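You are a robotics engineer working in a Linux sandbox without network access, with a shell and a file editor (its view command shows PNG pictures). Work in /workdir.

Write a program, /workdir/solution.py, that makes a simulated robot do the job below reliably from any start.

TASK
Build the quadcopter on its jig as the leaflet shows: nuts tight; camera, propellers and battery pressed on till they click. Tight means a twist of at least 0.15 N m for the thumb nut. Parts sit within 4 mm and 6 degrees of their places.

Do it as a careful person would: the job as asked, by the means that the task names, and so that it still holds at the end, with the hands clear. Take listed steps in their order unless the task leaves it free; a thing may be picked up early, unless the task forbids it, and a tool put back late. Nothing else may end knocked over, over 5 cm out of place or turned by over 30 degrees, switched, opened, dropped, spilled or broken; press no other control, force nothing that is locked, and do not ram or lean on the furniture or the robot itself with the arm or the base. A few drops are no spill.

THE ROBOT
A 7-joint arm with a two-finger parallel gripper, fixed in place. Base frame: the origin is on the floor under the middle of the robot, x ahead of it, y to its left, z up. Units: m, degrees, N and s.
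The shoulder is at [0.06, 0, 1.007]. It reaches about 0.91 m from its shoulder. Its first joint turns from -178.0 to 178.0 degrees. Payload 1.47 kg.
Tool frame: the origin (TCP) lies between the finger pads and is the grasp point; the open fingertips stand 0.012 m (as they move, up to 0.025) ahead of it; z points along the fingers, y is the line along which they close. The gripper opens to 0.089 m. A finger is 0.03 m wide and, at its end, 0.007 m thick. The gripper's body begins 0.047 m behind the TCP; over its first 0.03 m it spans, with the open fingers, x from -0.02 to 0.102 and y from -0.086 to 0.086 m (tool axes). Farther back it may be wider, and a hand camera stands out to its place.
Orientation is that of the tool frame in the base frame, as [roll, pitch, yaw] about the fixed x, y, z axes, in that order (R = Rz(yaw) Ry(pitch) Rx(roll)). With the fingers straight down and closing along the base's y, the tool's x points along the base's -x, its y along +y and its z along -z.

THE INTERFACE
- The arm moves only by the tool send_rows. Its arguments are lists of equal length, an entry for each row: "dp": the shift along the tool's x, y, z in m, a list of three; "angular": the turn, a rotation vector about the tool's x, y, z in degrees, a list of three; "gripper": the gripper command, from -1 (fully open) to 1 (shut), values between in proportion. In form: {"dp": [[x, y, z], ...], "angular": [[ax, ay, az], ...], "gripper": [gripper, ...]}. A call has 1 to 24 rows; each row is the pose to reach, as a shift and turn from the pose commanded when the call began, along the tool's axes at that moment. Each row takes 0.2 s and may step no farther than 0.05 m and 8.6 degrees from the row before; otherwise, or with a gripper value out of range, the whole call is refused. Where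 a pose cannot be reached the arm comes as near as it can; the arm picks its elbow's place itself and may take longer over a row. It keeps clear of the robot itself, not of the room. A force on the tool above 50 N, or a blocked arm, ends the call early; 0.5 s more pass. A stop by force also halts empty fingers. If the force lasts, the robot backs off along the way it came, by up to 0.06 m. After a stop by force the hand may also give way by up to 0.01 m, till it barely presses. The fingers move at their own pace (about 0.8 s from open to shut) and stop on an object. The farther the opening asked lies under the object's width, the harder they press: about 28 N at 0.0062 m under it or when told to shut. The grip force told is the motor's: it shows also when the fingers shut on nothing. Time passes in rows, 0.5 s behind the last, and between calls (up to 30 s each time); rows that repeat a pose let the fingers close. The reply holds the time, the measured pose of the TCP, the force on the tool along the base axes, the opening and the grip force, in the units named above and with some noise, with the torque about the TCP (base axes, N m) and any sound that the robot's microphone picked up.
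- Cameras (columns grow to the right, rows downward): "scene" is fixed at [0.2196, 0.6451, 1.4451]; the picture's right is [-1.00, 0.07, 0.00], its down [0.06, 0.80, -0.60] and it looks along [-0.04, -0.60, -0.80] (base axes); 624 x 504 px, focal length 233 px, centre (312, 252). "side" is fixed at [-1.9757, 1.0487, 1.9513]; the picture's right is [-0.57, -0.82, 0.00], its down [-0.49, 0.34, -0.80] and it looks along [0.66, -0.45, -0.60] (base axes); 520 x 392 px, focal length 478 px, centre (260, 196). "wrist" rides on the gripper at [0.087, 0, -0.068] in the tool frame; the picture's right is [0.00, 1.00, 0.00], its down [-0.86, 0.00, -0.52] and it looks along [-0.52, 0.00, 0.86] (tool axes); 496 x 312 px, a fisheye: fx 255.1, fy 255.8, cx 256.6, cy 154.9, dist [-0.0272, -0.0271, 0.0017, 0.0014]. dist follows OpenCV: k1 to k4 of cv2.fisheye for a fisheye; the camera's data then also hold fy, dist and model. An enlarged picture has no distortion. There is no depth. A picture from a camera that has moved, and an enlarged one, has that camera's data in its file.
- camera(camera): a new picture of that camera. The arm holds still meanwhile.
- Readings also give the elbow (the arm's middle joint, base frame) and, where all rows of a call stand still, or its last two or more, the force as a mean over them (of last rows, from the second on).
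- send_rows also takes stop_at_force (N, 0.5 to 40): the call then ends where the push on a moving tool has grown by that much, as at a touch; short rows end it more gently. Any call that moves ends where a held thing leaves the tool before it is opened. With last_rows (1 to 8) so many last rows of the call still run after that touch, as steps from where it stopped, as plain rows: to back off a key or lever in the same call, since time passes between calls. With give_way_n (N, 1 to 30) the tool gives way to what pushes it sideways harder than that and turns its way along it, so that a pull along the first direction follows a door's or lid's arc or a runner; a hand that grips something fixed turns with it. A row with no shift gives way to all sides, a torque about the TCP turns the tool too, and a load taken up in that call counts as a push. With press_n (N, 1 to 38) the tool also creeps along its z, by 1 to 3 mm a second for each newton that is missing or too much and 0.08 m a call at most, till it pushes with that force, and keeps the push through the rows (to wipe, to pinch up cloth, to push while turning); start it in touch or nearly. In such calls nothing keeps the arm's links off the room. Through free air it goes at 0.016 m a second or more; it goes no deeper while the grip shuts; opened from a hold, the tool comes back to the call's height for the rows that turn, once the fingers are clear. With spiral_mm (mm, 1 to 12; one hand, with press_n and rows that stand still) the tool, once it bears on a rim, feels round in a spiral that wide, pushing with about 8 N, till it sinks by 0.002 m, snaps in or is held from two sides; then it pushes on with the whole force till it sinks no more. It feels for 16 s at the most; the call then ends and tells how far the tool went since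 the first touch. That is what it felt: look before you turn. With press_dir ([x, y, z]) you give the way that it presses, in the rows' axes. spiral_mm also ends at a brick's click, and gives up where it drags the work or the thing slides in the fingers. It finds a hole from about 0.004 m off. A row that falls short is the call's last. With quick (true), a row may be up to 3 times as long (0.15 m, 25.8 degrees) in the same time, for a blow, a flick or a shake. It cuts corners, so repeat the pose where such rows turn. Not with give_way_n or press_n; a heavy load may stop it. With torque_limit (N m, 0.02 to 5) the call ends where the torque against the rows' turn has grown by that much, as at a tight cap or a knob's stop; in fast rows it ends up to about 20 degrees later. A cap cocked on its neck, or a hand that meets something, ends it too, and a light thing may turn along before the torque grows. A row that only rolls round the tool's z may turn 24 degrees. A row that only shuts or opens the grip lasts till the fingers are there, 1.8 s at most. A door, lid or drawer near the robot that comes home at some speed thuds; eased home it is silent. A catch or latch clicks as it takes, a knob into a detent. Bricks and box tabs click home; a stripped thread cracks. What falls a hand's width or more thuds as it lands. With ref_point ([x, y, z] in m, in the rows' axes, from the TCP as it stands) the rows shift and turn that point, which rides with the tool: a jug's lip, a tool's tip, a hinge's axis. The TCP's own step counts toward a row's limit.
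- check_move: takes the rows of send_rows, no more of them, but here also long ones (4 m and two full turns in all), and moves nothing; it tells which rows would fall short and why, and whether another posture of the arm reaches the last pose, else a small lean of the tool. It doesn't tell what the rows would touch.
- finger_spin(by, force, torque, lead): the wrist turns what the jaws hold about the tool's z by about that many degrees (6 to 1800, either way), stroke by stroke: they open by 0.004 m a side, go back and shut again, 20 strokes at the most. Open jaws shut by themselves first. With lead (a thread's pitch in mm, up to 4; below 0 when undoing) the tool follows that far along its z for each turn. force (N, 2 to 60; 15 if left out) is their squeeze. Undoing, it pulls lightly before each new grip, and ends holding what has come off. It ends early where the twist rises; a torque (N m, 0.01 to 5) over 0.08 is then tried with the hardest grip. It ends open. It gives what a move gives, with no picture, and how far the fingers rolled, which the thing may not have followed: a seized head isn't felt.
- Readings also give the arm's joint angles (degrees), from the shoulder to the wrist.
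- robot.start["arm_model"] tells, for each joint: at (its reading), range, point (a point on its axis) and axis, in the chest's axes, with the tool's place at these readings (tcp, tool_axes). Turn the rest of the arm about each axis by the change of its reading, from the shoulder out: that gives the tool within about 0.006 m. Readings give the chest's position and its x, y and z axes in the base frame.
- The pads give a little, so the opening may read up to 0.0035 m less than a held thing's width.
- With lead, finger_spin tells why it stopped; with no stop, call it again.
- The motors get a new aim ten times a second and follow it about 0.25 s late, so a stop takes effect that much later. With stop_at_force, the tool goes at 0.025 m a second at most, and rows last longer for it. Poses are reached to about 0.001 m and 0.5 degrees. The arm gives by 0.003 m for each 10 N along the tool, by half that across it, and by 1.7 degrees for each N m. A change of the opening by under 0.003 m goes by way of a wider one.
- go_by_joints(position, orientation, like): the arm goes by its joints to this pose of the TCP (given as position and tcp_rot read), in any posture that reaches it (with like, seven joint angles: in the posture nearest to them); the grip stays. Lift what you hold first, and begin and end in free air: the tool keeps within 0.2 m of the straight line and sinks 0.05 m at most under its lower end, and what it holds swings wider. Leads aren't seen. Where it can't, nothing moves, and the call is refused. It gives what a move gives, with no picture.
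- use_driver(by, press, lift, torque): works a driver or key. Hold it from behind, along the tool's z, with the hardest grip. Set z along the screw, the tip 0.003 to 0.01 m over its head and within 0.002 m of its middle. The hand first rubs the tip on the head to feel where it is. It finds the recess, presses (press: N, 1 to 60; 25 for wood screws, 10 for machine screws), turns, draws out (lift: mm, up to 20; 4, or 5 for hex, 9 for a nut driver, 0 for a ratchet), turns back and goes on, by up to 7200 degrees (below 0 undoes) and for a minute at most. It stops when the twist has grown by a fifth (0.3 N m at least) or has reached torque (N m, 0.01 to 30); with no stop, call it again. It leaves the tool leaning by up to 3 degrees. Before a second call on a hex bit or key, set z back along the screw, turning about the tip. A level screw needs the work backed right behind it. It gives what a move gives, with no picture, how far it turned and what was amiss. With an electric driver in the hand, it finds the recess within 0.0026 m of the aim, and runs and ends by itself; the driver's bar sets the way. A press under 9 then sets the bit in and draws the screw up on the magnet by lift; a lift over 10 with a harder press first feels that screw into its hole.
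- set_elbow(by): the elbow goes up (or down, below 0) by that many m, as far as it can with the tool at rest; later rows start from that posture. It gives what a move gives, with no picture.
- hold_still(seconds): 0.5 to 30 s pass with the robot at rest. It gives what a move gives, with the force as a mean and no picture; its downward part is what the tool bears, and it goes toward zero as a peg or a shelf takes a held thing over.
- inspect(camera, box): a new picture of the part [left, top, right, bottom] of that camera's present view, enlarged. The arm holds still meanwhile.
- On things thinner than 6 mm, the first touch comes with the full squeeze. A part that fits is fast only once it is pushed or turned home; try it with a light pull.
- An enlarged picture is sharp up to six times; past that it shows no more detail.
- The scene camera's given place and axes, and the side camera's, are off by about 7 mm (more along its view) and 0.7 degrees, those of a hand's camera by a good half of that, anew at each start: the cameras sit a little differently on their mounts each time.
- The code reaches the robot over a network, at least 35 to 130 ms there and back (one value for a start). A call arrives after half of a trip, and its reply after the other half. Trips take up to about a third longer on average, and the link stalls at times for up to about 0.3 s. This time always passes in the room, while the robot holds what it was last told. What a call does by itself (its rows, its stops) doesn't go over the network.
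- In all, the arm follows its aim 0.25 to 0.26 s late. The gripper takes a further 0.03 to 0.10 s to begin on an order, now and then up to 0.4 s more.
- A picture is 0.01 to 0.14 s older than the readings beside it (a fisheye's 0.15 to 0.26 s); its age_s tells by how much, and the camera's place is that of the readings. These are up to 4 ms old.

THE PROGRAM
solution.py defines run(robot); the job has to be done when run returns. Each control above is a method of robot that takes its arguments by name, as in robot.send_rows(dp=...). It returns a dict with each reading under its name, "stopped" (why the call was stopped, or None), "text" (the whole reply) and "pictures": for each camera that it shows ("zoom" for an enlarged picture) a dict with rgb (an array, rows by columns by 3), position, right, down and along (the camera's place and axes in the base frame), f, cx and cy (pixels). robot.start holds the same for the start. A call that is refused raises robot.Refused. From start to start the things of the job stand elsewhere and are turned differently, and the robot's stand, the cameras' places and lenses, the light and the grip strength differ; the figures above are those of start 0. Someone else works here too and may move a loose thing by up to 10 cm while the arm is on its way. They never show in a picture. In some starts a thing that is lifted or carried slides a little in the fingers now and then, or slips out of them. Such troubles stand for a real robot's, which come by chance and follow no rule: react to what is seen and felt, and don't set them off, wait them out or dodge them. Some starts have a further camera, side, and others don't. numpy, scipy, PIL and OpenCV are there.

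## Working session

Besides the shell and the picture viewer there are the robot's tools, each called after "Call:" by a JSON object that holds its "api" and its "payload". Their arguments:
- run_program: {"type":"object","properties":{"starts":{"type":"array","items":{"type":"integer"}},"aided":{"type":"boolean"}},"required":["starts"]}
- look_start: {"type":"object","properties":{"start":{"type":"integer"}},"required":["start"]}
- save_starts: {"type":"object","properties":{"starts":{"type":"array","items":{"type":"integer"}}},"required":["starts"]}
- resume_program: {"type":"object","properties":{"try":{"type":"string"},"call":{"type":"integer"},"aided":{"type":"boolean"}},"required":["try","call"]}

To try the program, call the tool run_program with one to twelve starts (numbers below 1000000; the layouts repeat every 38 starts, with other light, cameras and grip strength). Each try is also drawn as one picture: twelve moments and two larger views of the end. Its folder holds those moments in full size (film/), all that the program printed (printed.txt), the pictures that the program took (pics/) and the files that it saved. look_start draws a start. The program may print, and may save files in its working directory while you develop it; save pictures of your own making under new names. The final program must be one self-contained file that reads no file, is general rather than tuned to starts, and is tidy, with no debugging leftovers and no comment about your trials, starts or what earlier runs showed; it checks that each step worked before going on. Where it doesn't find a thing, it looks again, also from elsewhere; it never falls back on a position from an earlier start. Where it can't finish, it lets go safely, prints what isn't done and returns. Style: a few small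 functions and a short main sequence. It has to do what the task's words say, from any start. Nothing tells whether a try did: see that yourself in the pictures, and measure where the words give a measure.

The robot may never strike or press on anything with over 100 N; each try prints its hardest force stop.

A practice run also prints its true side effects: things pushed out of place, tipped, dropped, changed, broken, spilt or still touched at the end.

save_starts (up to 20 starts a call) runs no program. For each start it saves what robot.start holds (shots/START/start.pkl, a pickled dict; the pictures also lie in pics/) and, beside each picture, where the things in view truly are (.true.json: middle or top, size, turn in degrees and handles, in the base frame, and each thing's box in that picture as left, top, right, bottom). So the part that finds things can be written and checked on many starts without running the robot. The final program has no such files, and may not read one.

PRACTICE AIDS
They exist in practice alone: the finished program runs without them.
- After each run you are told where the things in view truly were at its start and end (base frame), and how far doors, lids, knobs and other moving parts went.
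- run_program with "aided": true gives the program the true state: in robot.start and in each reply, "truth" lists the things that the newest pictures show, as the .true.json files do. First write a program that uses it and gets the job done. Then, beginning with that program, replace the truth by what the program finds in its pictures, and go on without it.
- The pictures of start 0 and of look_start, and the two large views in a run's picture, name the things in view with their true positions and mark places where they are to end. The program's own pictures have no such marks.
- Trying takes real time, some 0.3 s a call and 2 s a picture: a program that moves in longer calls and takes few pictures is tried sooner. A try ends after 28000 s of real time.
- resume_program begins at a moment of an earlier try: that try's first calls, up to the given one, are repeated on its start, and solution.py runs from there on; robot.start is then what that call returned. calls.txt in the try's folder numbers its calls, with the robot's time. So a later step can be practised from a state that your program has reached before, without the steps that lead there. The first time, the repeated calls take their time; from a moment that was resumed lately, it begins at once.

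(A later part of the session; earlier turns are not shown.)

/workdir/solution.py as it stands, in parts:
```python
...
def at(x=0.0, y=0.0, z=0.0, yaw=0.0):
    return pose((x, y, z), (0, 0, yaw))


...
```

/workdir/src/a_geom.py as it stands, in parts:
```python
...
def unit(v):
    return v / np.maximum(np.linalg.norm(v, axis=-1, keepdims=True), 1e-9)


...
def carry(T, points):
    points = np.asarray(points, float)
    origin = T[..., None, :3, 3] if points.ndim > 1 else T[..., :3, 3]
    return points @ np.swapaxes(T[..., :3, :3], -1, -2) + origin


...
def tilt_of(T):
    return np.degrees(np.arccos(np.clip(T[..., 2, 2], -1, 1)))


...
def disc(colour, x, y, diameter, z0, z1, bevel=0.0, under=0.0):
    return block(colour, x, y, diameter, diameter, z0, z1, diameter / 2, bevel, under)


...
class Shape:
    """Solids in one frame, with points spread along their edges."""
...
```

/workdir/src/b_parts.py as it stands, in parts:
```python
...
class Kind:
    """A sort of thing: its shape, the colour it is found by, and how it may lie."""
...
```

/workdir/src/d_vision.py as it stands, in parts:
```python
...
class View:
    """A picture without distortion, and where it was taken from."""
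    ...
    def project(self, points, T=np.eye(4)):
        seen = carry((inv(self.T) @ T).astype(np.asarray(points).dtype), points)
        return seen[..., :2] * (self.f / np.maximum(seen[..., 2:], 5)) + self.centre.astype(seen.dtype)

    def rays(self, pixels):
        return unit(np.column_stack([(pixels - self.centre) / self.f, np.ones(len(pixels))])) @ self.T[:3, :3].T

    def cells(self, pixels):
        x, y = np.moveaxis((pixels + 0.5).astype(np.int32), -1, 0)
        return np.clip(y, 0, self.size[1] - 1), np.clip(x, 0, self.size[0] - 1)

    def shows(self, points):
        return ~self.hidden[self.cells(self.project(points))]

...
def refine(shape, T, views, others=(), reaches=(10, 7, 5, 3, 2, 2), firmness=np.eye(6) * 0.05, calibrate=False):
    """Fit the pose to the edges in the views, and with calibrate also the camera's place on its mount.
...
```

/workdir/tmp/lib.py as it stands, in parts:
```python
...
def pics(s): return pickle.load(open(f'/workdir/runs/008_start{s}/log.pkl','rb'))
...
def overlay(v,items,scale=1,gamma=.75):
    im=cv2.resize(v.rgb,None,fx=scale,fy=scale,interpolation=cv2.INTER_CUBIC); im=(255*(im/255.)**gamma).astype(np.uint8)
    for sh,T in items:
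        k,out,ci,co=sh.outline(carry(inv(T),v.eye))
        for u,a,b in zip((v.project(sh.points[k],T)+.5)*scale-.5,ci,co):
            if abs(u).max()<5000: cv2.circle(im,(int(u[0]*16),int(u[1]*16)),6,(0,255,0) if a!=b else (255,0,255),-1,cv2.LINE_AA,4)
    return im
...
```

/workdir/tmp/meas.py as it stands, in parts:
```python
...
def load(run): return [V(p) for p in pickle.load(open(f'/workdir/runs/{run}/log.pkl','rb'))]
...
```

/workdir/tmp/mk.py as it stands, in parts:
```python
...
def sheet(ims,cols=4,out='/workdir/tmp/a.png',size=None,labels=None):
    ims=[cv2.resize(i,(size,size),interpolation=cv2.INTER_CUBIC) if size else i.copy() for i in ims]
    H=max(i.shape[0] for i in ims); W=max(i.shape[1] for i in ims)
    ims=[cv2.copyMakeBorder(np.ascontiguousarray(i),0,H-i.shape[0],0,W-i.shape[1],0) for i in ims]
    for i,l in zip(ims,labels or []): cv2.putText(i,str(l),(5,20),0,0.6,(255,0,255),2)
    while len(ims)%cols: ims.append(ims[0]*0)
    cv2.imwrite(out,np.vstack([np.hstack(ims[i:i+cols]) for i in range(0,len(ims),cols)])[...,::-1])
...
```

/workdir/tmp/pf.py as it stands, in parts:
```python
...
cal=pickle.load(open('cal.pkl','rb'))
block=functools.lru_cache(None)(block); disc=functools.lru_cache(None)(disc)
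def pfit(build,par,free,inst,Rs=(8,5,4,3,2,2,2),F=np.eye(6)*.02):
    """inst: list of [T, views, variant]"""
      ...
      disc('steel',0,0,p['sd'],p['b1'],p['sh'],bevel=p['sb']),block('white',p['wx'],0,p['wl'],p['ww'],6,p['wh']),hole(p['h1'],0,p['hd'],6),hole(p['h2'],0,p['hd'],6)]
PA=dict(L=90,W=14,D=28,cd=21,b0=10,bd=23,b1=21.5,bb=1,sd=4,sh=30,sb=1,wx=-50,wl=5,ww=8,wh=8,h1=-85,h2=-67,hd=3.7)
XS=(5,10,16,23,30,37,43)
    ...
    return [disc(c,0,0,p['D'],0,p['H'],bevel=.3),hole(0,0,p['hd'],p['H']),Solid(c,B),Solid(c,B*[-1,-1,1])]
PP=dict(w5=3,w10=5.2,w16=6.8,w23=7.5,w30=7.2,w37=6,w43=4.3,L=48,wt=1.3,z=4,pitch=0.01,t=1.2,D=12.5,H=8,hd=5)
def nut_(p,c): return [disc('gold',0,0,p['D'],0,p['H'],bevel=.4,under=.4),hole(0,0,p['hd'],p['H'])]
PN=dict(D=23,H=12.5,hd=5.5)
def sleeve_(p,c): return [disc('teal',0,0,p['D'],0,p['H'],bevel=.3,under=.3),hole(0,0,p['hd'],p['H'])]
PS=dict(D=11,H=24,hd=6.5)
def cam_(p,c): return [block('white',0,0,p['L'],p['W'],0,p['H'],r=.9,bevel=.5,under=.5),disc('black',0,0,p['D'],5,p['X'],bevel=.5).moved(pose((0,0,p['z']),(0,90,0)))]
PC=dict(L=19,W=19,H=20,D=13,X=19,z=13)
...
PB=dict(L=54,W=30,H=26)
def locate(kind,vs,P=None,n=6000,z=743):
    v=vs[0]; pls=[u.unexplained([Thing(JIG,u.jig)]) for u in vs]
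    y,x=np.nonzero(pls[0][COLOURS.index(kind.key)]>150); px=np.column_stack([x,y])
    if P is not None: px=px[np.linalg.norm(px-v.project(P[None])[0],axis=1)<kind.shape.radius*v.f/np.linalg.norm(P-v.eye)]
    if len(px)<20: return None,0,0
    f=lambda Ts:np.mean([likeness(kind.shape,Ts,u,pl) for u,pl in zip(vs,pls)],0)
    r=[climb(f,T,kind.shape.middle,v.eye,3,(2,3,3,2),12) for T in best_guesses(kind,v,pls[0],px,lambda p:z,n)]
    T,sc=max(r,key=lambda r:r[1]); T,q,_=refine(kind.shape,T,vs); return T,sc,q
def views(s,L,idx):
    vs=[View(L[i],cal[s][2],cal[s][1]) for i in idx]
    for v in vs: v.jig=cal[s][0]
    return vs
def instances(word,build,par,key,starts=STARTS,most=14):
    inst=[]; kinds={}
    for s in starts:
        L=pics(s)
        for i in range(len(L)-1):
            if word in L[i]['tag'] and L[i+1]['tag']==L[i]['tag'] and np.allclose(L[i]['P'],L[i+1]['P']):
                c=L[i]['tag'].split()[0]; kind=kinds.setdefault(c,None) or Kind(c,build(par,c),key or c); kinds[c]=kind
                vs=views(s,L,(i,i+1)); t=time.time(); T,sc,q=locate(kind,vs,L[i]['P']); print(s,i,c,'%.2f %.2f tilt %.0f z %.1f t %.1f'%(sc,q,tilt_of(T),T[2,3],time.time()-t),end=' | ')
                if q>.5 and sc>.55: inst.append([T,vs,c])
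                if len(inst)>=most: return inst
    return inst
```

View /workdir/tmp/a.png

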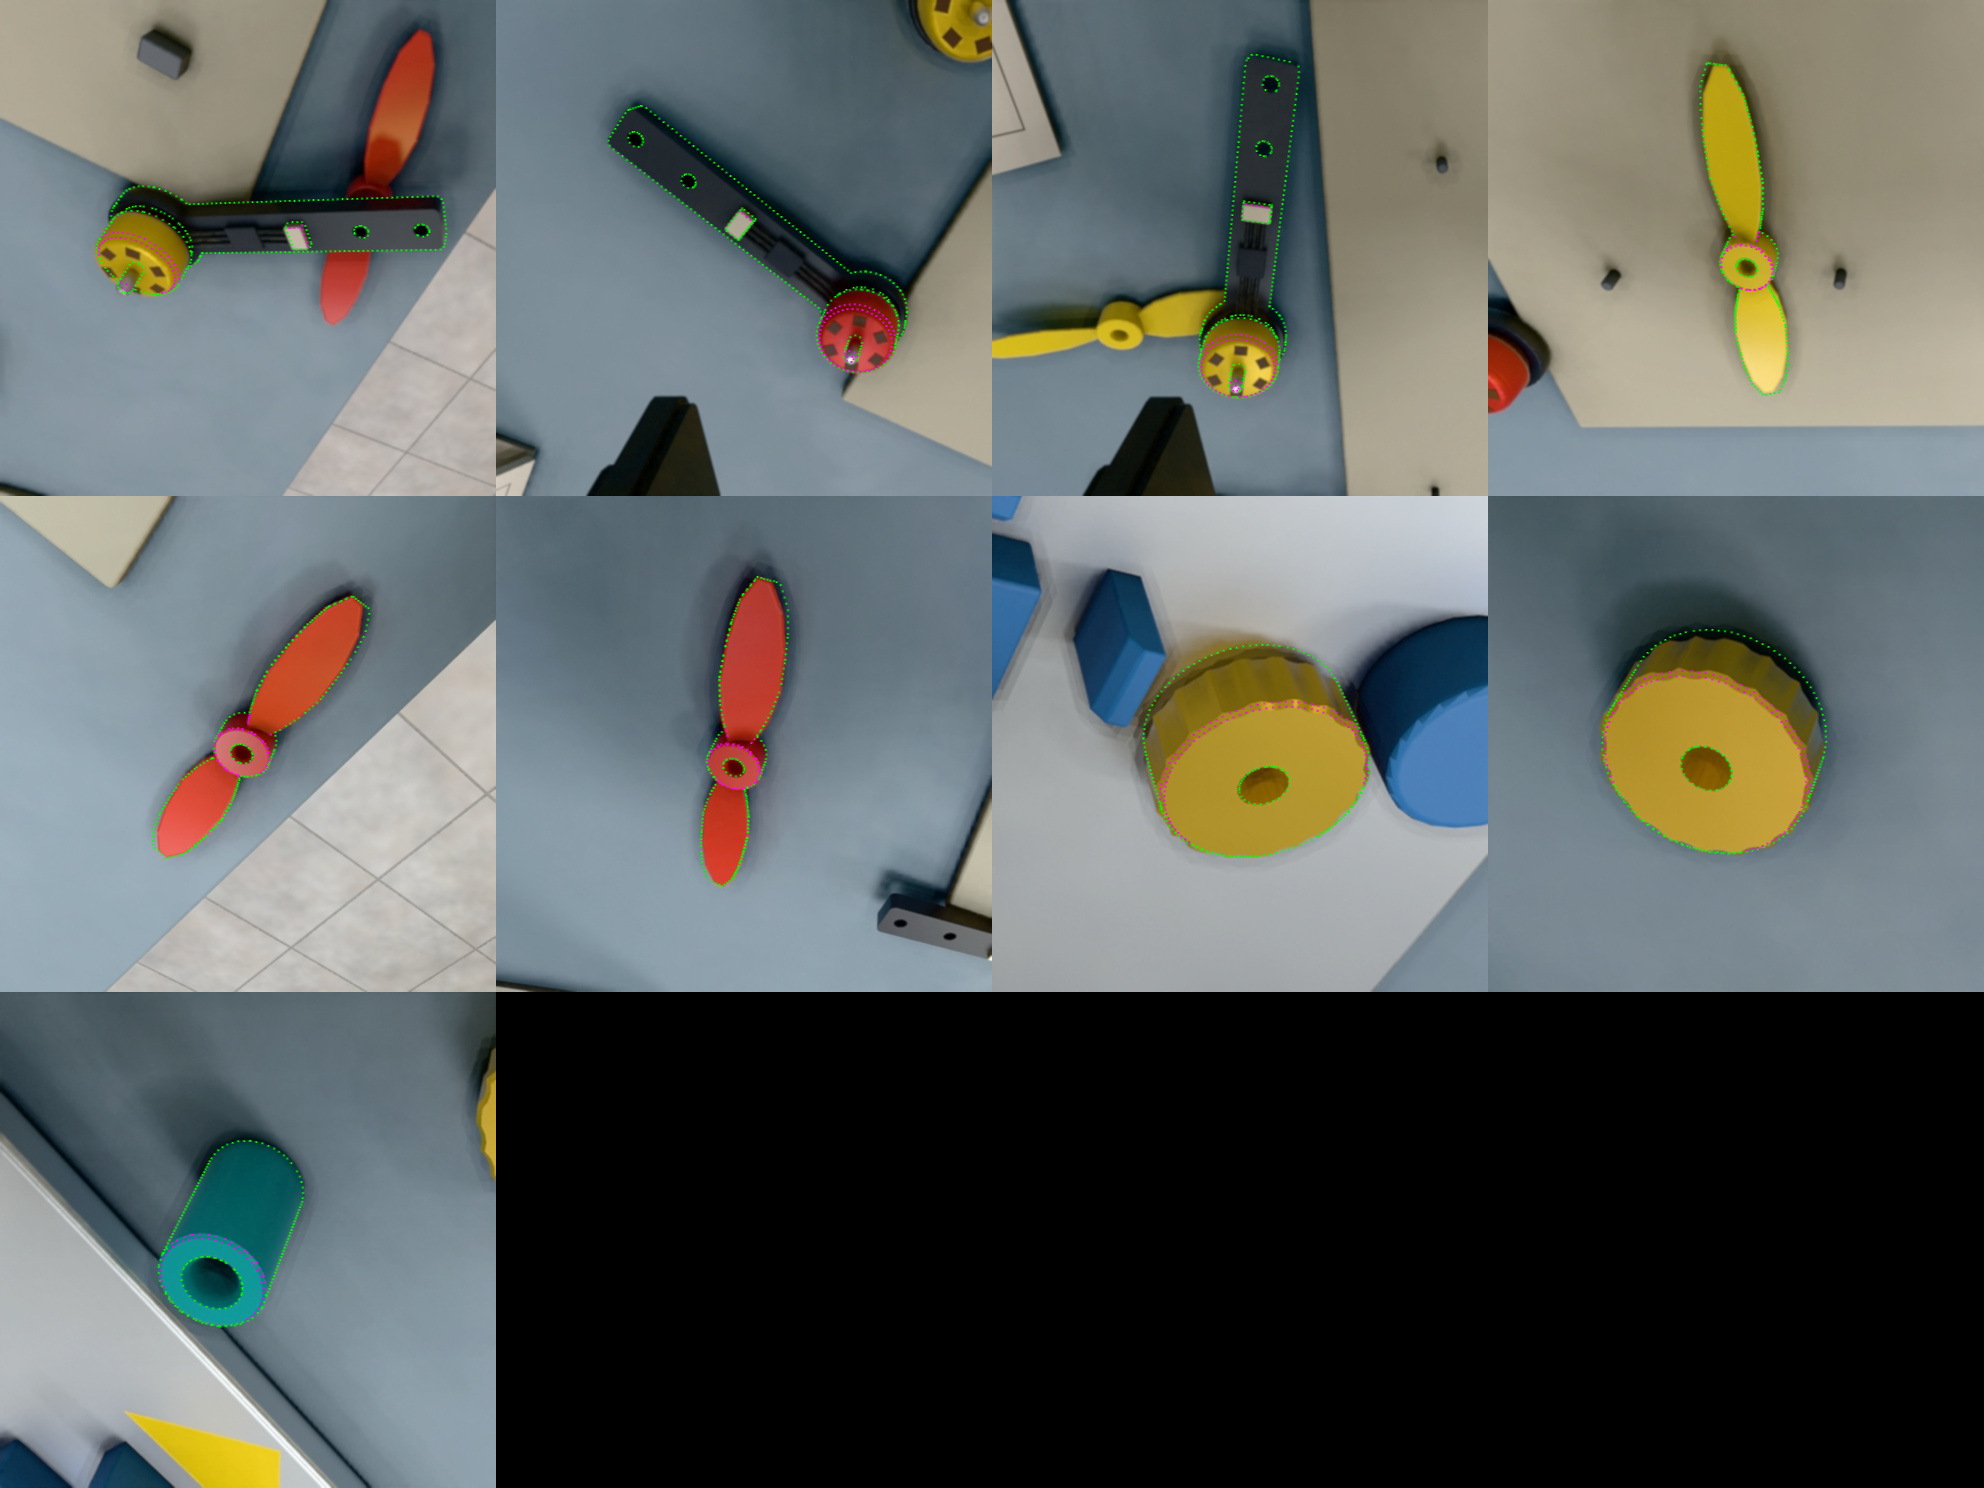

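```bash
cd /workdir/tmp && cat > t6.py <<'E'
from pf import *
ims=[]
G=lambda i:(255*(i/255.)**.65).astype(np.uint8)
for s in (0,1,2,9,11,5):
    L=pics(s); P=[p['P'] for p in L if 'nut' in p['tag']][0]; c=[]
    for i,p in enumerate(L):
        if p['tag']=='fish': continue
        eye=np.array(p['position'])*1000; d=P-eye
        if -d[2]/np.linalg.norm(d)>.86: continue
        v=View(p,cal[s][2],cal[s][1]); u=v.project(P[None])[0]; r=int(22*v.f/((d@v.T[:3,2])))
        if u.min()>r and u.max()<495-r and r>20: c.append((-d[2]/np.linalg.norm(d),G(v.rgb[int(u[1])-r:int(u[1])+r,int(u[0])-r:int(u[0])+r])))
    ims+=[x[1] for x in sorted(c,key=lambda x:x[0])[:3]]
sheet(ims,6,size=320)
E
python3 t6.py
```

```text
(no output)
```

View /workdir/tmp/a.png

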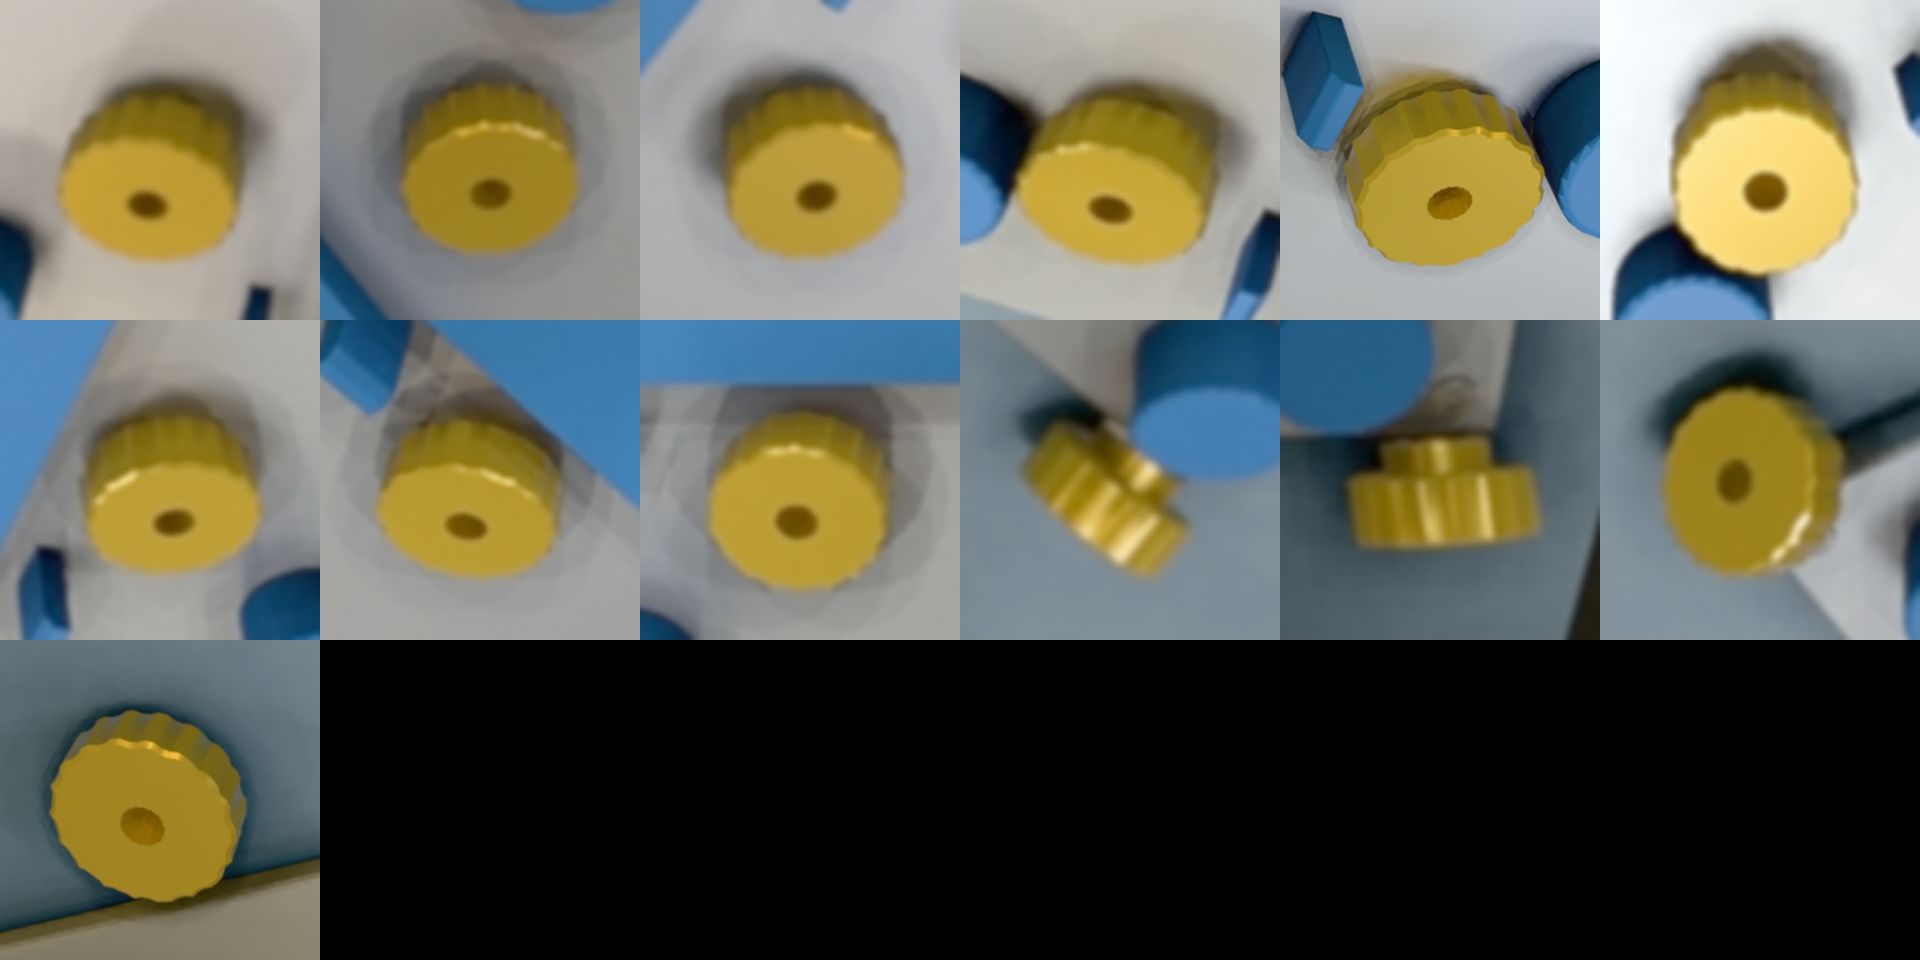

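```bash
cd /workdir/tmp && python3 - <<'E'
s=open('pf.py').read()
s=s.replace("return [disc('gold',0,0,p['D'],0,p['H'],bevel=.4,under=.4),hole","return [disc('gold',0,0,p['D'],p['z'],p['H'],bevel=.4),disc('gold',0,0,p['d'],0,p['z']),hole").replace("PN=dict(D=23,H=12.5,hd=5.5)","PN=dict(D=23.5,H=13,hd=5.6,z=4,d=13.5)")
s=s.replace("PS=dict(D=11,H=24,hd=6.5)","PS=dict(D=11.9,H=24,hd=6.7)")
s=s.replace("PP=dict(w5=3,w10=5.2,w16=6.8,w23=7.5,w30=7.2,w37=6,w43=4.3,L=48,wt=1.3,z=4,pitch=0.01,t=1.2,D=12.5,H=8,hd=5)","PP=dict(w5=2.5,w10=4.7,w16=6.4,w23=7.3,w30=7.2,w37=6.3,w43=4.6,L=48,wt=1.5,z=4.7,pitch=17,t=1,D=13,H=9,hd=5.4)")
s=s.replace("PA=dict(L=90,W=14,D=28,cd=21,b0=10,bd=23,b1=21.5,bb=1,sd=4,sh=30,sb=1,wx=-50,wl=5,ww=8,wh=8,h1=-85,h2=-67,hd=3.7)","PA=dict(L=90.4,W=14,D=27.6,cd=22,b0=9.4,bd=24,b1=20.5,bb=.8,sd=4,sh=30,sb=.8,wx=-47.5,wl=5,ww=8,wh=8.5,h1=-84.5,h2=-66.5,hd=4.3)")
s=s.replace("q>.5 and sc>.55","q>.35 and sc>.7").replace("print(s,i,c,'%.2f %.2f tilt %.0f z %.1f t %.1f'%(sc,q,tilt_of(T),T[2,3],time.time()-t),end=' | ')","print('%.2f'%q,end=' ')")
open('pf.py','w').write(s)
E
cat > t5.py <<'E'
from pf import *
ims=[]
for word,b,p,key,fix in (('arm',arm_,PA,None,('bb','sb')),('propeller',prop_,PP,None,('t',)),('nut',nut_,PN,'gold',('H','d')),('sleeve',sleeve_,PS,'teal',())):
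    inst=instances(word,b,p,key,most=18); print()
    p=pfit(b,p,[k for k in p if k not in fix],inst,Rs=(6,5,4,3,3,2,2,2))
    print(' '.join('%.1f/%.0f'%(i[0][2,3],tilt_of(i[0])) for i in inst))
    ims+=[overlay(i[1][1],[(Shape(b(p,i[2])),i[0])]) for i in inst[:1]]
B=pickle.load(open('../runs/006_start5/log.pkl','rb'))
for b,p,key,idx in ((cam_,PC,'white',range(5,16,2)),(bat_,PB,'blue',range(4,16,2))):
    vs=views(5,B,idx); kind=Kind('k',b(p,0),key); v=vs[0]; P=v.eye+v.rays(np.array([[248.,248]]))[0]*((750-v.eye[2])/v.rays(np.array([[248.,248]]))[0,2])
    T,sc,q=locate(kind,vs,P); inst=[[T,vs,0]]; p=pfit(b,p,list(p),inst,Rs=(16,12,10,8,6,5,4,3,3,2,2,2)); print(sc,q,inst[0][0][:3,3],tilt_of(inst[0][0]))
    ims+=[overlay(v,[(Shape(b(p,0)),inst[0][0])]) for v in (vs[1],vs[3])]
sheet(ims,4)
E
python3 t5.py
```

```text
0.65 0.74 0.71 0.72 0.71 0.78 0.25 0.78 0.73 0.71 0.77 0.76 0.77 0.70 0.66 0.77 0.69 0.51 0.73 0.69 
med 0.34 {'L': 90.47, 'W': 14.05, 'D': 27.5, 'cd': 22.11, 'b0': 9.39, 'bd': 23.98, 'b1': 19.98, 'sd': 3.98, 'sh': 29.97, 'wx': -47.52, 'wl': 4.86, 'ww': 7.93, 'wh': 8.53, 'h1': -84.49, 'h2': -66.5, 'hd': 4.35}
743.5/14 745.0/4 743.4/9 741.1/6 743.6/4 746.9/0 748.0/1 743.5/7 747.3/6 746.4/0 740.6/0 740.8/5 741.9/6 748.2/0 752.1/14 745.9/2 740.9/1 747.9/0
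0.47 0.62 0.42 0.55 0.67 0.69 0.60 0.64 0.62 0.55 0.66 0.65 0.65 0.56 0.59 0.62 0.59 0.47 0.62 
med 0.61 {'w5': 2.5, 'w10': 4.83, 'w16': 6.57, 'w23': 7.47, 'w30': 7.02, 'w37': 6.35, 'w43': 5.11, 'L': 47.99, 'wt': 2.34, 'z': 4.36, 'pitch': 20.69, 'D': 13.94, 'H': 8.44, 'hd': 5.37}
743.0/1 747.6/1 740.9/14 742.5/12 743.2/13 742.0/0 749.3/0 750.6/5 739.9/1 747.2/2 741.8/16 743.1/6 747.6/0 741.5/1 741.6/1 749.2/1 742.6/14 740.8/1
0.58 0.63 0.64 0.49 0.50 0.52 0.65 0.26 0.48 0.45 
med 0.9 {'D': 23.86, 'hd': 5.74, 'z': 4.31}
747.3/1 748.8/1 747.5/1 747.2/2 739.9/2 740.2/1 740.5/1 740.1/2 740.2/5
0.74 0.51 0.86 0.90 0.82 0.60 0.86 0.66 0.69 0.71 0.76 0.28 0.84 0.81 0.85 0.67 0.86 0.85 0.85 
med 0.44 {'D': 11.88, 'H': 23.38, 'hd': 6.7}
747.7/0 741.6/2 741.5/0 741.1/1 740.0/0 746.3/0 739.6/1 747.1/1 740.2/0 740.5/0 748.4/1 741.1/0 740.5/0 741.5/0 741.5/0 740.5/0 740.4/0 740.4/0
med 0.78 {'L': 17.65, 'W': 19.3, 'H': 20.6, 'D': 11.52, 'X': 18.4, 'z': 13.1}
0.7168246 0.375457414187406 [463.12 104.78 740.85] 1.422244715998576
med 0.73 {'L': 53.72, 'W': 29.78, 'H': 23.28}
0.9095678 0.4346577029832233 [526.88  75.33 744.39] 12.154595302047776
```

View /workdir/tmp/a.png

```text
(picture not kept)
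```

```bash
cd /workdir/tmp && cat > t7.py <<'E'
from pf import *
out=[]
for s in (2,8):
    L=pics(s); vs=views(s,L,[i for i,p in enumerate(L) if p['tag'] in('survey',)]); J=cal[s][0]
    y,x=np.meshgrid(np.arange(-420,460,.5),np.arange(-190,210,.5)); P=carry(J,np.column_stack([x.ravel(),y.ravel(),x.ravel()*0+3]))
    best=np.full(len(P),9.); im=np.zeros((len(P),3),np.uint8)
    for v in vs:
        u=v.project(P); d=np.linalg.norm((P-v.eye)[:,:2],axis=1)/330+9*~v.shows(P)+(u[:,1]>360)*(abs(u[:,0]-248)>190); k=d<best; best[k]=d[k]; im[k]=v.rgb[v.cells(u[k])]
    im=im.reshape(*x.shape,3); im=(255*(im/255.)**.7).astype(np.uint8)
    for a in range(-400,460,50): cv2.putText(im,str(a),((a+420)*2,12),0,.4,(255,0,0)); im[::8,(a+420)*2]=(255,0,0)
    for a in range(-150,210,50): cv2.putText(im,str(a),(0,(a+190)*2),0,.4,(255,0,0)); im[(a+190)*2,::8]=(255,0,0)
    out.append(im)
sheet(out,1,out='b.png')
E
python3 t7.py
```

```text
(no output)
```

View /workdir/tmp/b.png

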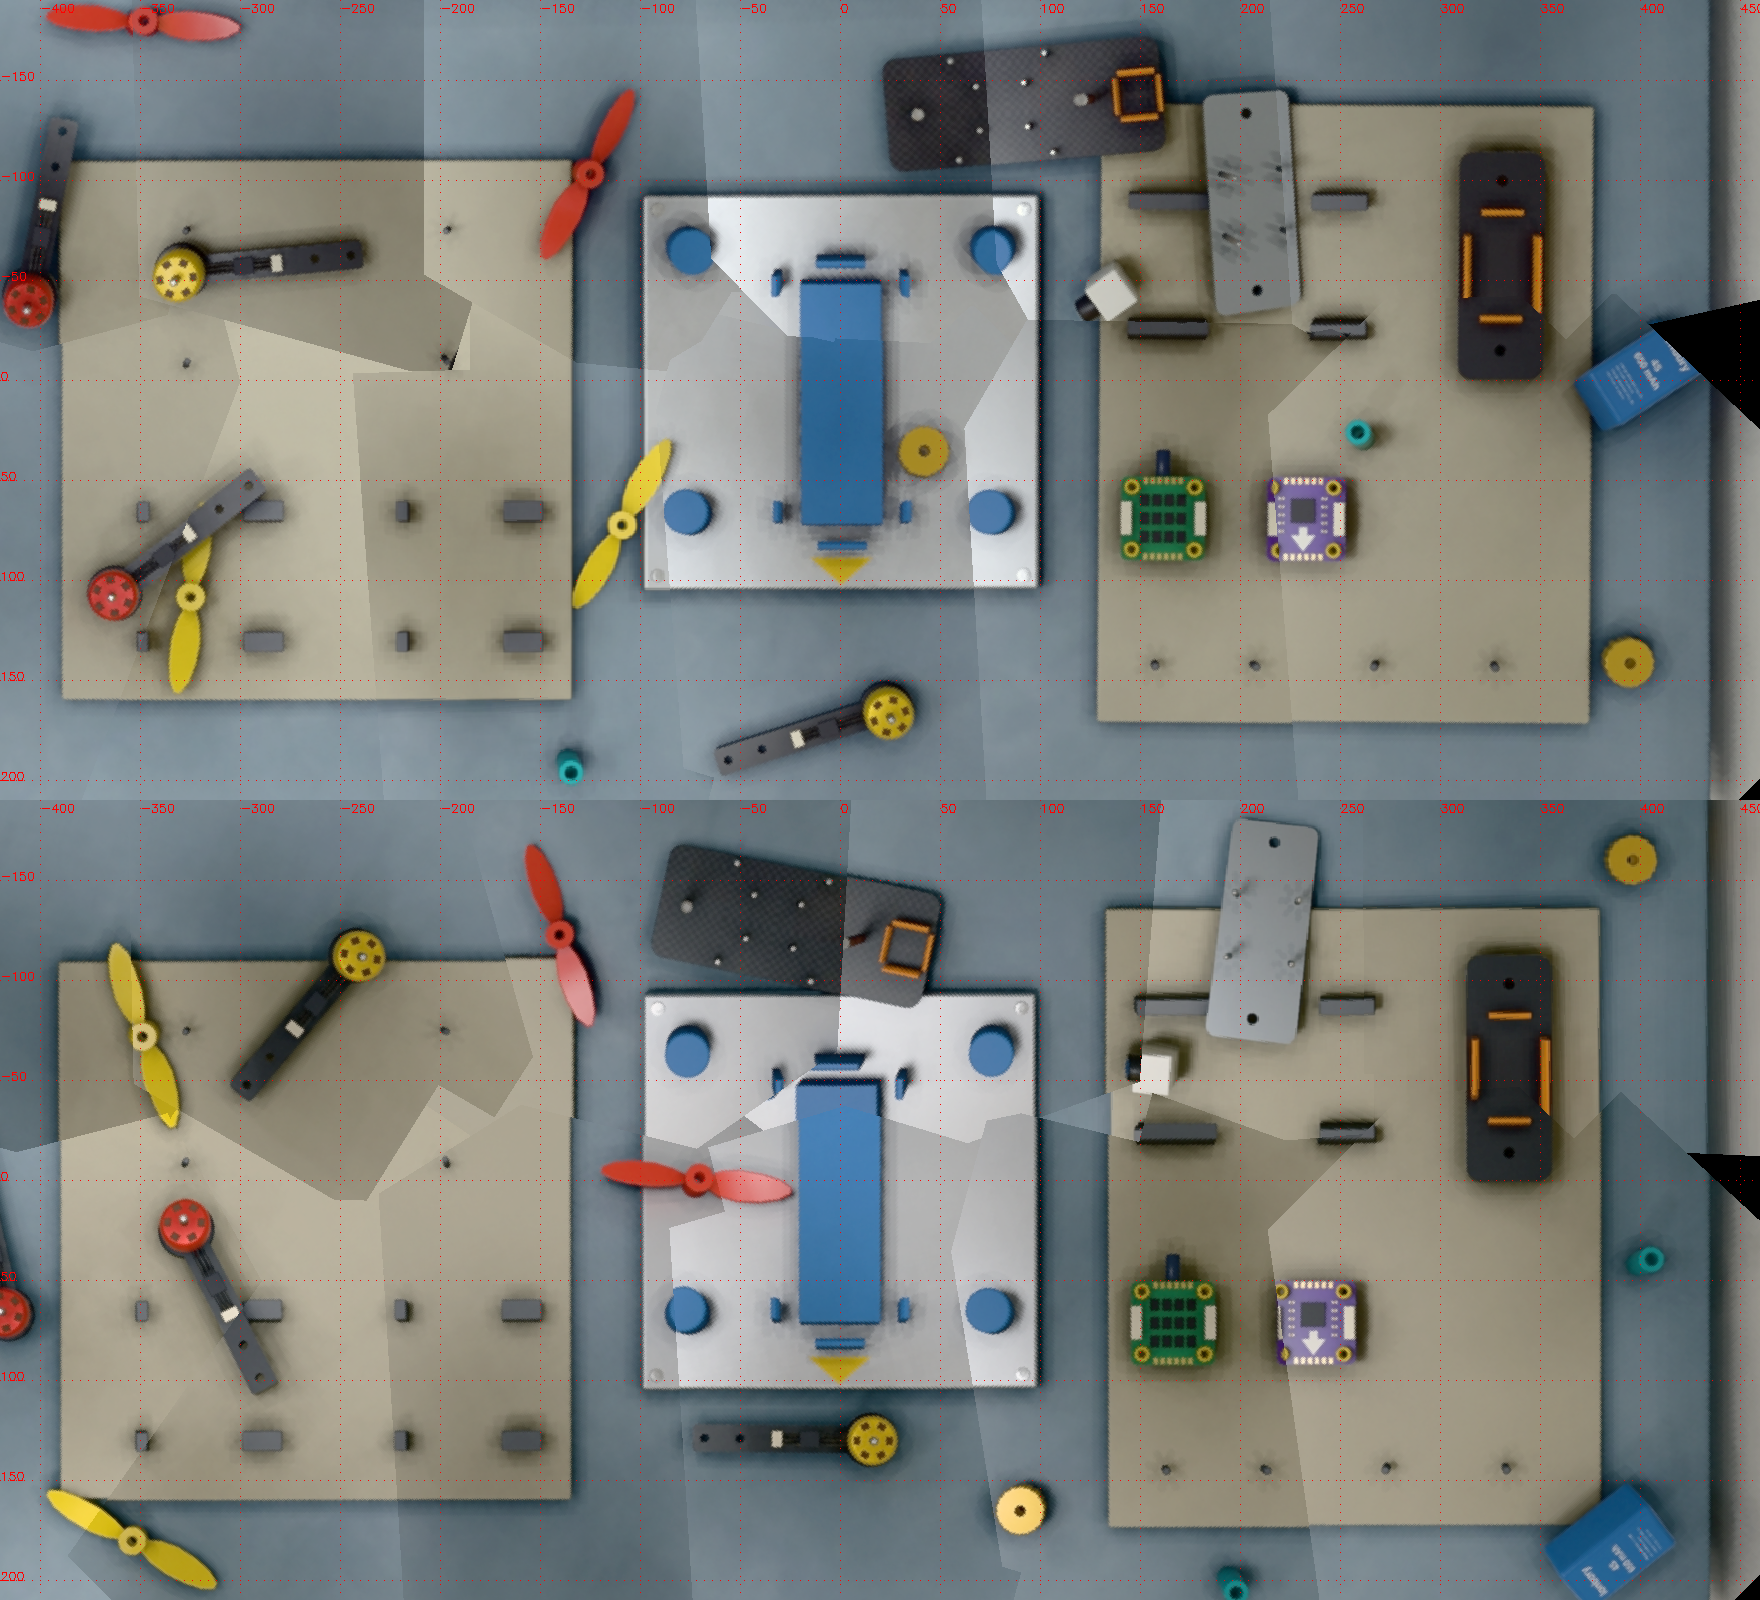

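```bash
cd /workdir/tmp && cat > t8.py <<'E'
from pf import *
def left_(p,c):
    S=[block('tan',0,0,p['L'],p['W'],0,6)]
    for y in (-1,1):
        S+=[disc('black',p[k],y*p['py'],p['pd'],6,p['ph']) for k in('p1','p2')]
        S+=[block('black',p[k],y*p['py']+p[a],p['rw'],p[b],6,p['rh']) for k in('r1','r2') for a,b in(('ya','la'),('yb','lb'))]
    return S
def right_(p,c):
    S=[block('tan',0,0,p['L'],p['W'],0,6)]+[disc('black',p['px'],p[k],p['pd'],6,p['ph']) for k in('y1','y2','y3','y4')]
    return S+[block('black',p[k],p[a],p['rw'],p[b],6,p['rh']) for k in('r1','r2') for a,b in(('ya','la'),('yb','lb'))]
PL=dict(L=270,W=255,p1=-100,p2=-33.5,py=65,pd=3.5,ph=13,r1=40.5,r2=105.5,rw=10,ya=-22.5,la=6,yb=37.5,lb=20,rh=15)
PR=dict(L=308,W=246.5,px=125,y1=-95,y2=-45,y3=15,y4=75,pd=4,ph=15,r1=-106.5,r2=-42.5,rw=8,ya=-88,la=40,yb=-2.5,lb=28,rh=15)
ims=[]
for b,p,c in((left_,PL,(25,-261.5)),(right_,PR,(17,252))):
    inst=[]
    for s in (2,8):
        L=pics(s); vs=views(s,L,[i for i,q in enumerate(L) if i>7]); T=cal[s][0]@at(c[0],c[1]+(4 if s==8 and b is right_ else 0),-8); sh=Shape(b(p,0))
        vs=[v for v in vs if v.shows(carry(T,sh.skin)).mean()>.15 and v.f<900]
        T,q,_=refine(sh,T,vs,firmness=np.diag([.01,.01,.01,1e6,1e6,.01])); inst.append([T,vs,0]); print(q,len(vs))
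    p=pfit(b,p,list(p),inst,Rs=(6,5,4,3,3,2,2),F=np.diag([.01,.01,.01,1e6,1e6,.01])); print([i[0][2,3] for i in inst])
inst=[]; p=dict(L=18.5,W=19,H=20,D=12,X=18.5,z=13); kind=Kind('k',cam_(p,0),'white')
for s,xy in((1,(-38,85)),(11,(40,60)),(2,(-45,135)),(8,(-53,158)),(6,(160,95)),(5,(158,55))):
    L=pics(s); P=carry(cal[s][0],(*xy,10)); vs=[v for v in views(s,L,range(2,len(L))) if v.shows(P+np.array([[20,20,0],[-20,-20,0]])).all() and np.linalg.norm(v.eye-P)<380]
    vs.sort(key=lambda v:(unit(P-v.eye))[2]); T,sc,q=locate(kind,vs[:4],P,z=742); print(s,len(vs),sc,q,T is not None and (T[2,3],tilt_of(T)))
    if sc>.6: inst.append([T,vs,0])
p=pfit(cam_,p,list(p),inst,Rs=(5,4,3,3,2,2,2)); print(' '.join('%.1f/%.0f'%(i[0][2,3],tilt_of(i[0])) for i in inst))
E
python3 t8.py
```

```text
0.7636063828688282 13
0.695554657169692 11
med 0.26 {'L': 269.2, 'W': 255.03, 'p1': -100.19, 'p2': -35.19, 'py': 64.9, 'pd': 3.21, 'ph': 12.75, 'r1': 39.93, 'r2': 104.92, 'rw': 9.81, 'ya': -21.79, 'la': 5.71, 'yb': 38.02, 'lb': 19.59, 'rh': 15.58}
[np.float64(739.6961745690382), np.float64(740.1208318900988)]
0.598212382577105 9
0.6879502143789913 8
med 0.24 {'L': 309.28, 'W': 247.32, 'px': 124.99, 'y1': -94.8, 'y2': -45.12, 'y3': 15.07, 'y4': 75.19, 'pd': 4.09, 'ph': 14.9, 'r1': -106.99, 'r2': -43.19, 'rw': 7.63, 'ya': -89.81, 'la': 39.71, 'yb': -3.77, 'lb': 27.38, 'rh': 15.68}
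[np.float64(739.4765092396649), np.float64(740.0438820074188)]
1 7 0.764186 0.772294733363468 (np.float64(750.3907817862241), np.float64(2.7113632808553287))
11 7 0.77516806 0.8210150859422004 (np.float64(749.5123640440737), np.float64(1.8780380839451851))
2 3 0.7322659 0.8199106406068758 (np.float64(746.4583371140278), np.float64(2.4461973499223104))
8 1 0.950682 0.8277893401733726 (np.float64(743.0662039814273), np.float64(1.687329505853316))
6 3 0.82086784 0.727099240191068 (np.float64(741.0783108454333), np.float64(9.015306170694087))
5 2 0.7354984 0.6944996942384636 (np.float64(740.975541295545), np.float64(7.1963890816684595))
med 0.48 {'L': 17.89, 'W': 18.87, 'H': 20.03, 'D': 12.36, 'X': 17.81, 'z': 12.43}
750.4/0 749.1/1 746.7/1 742.9/2 741.3/7 740.6/11
```

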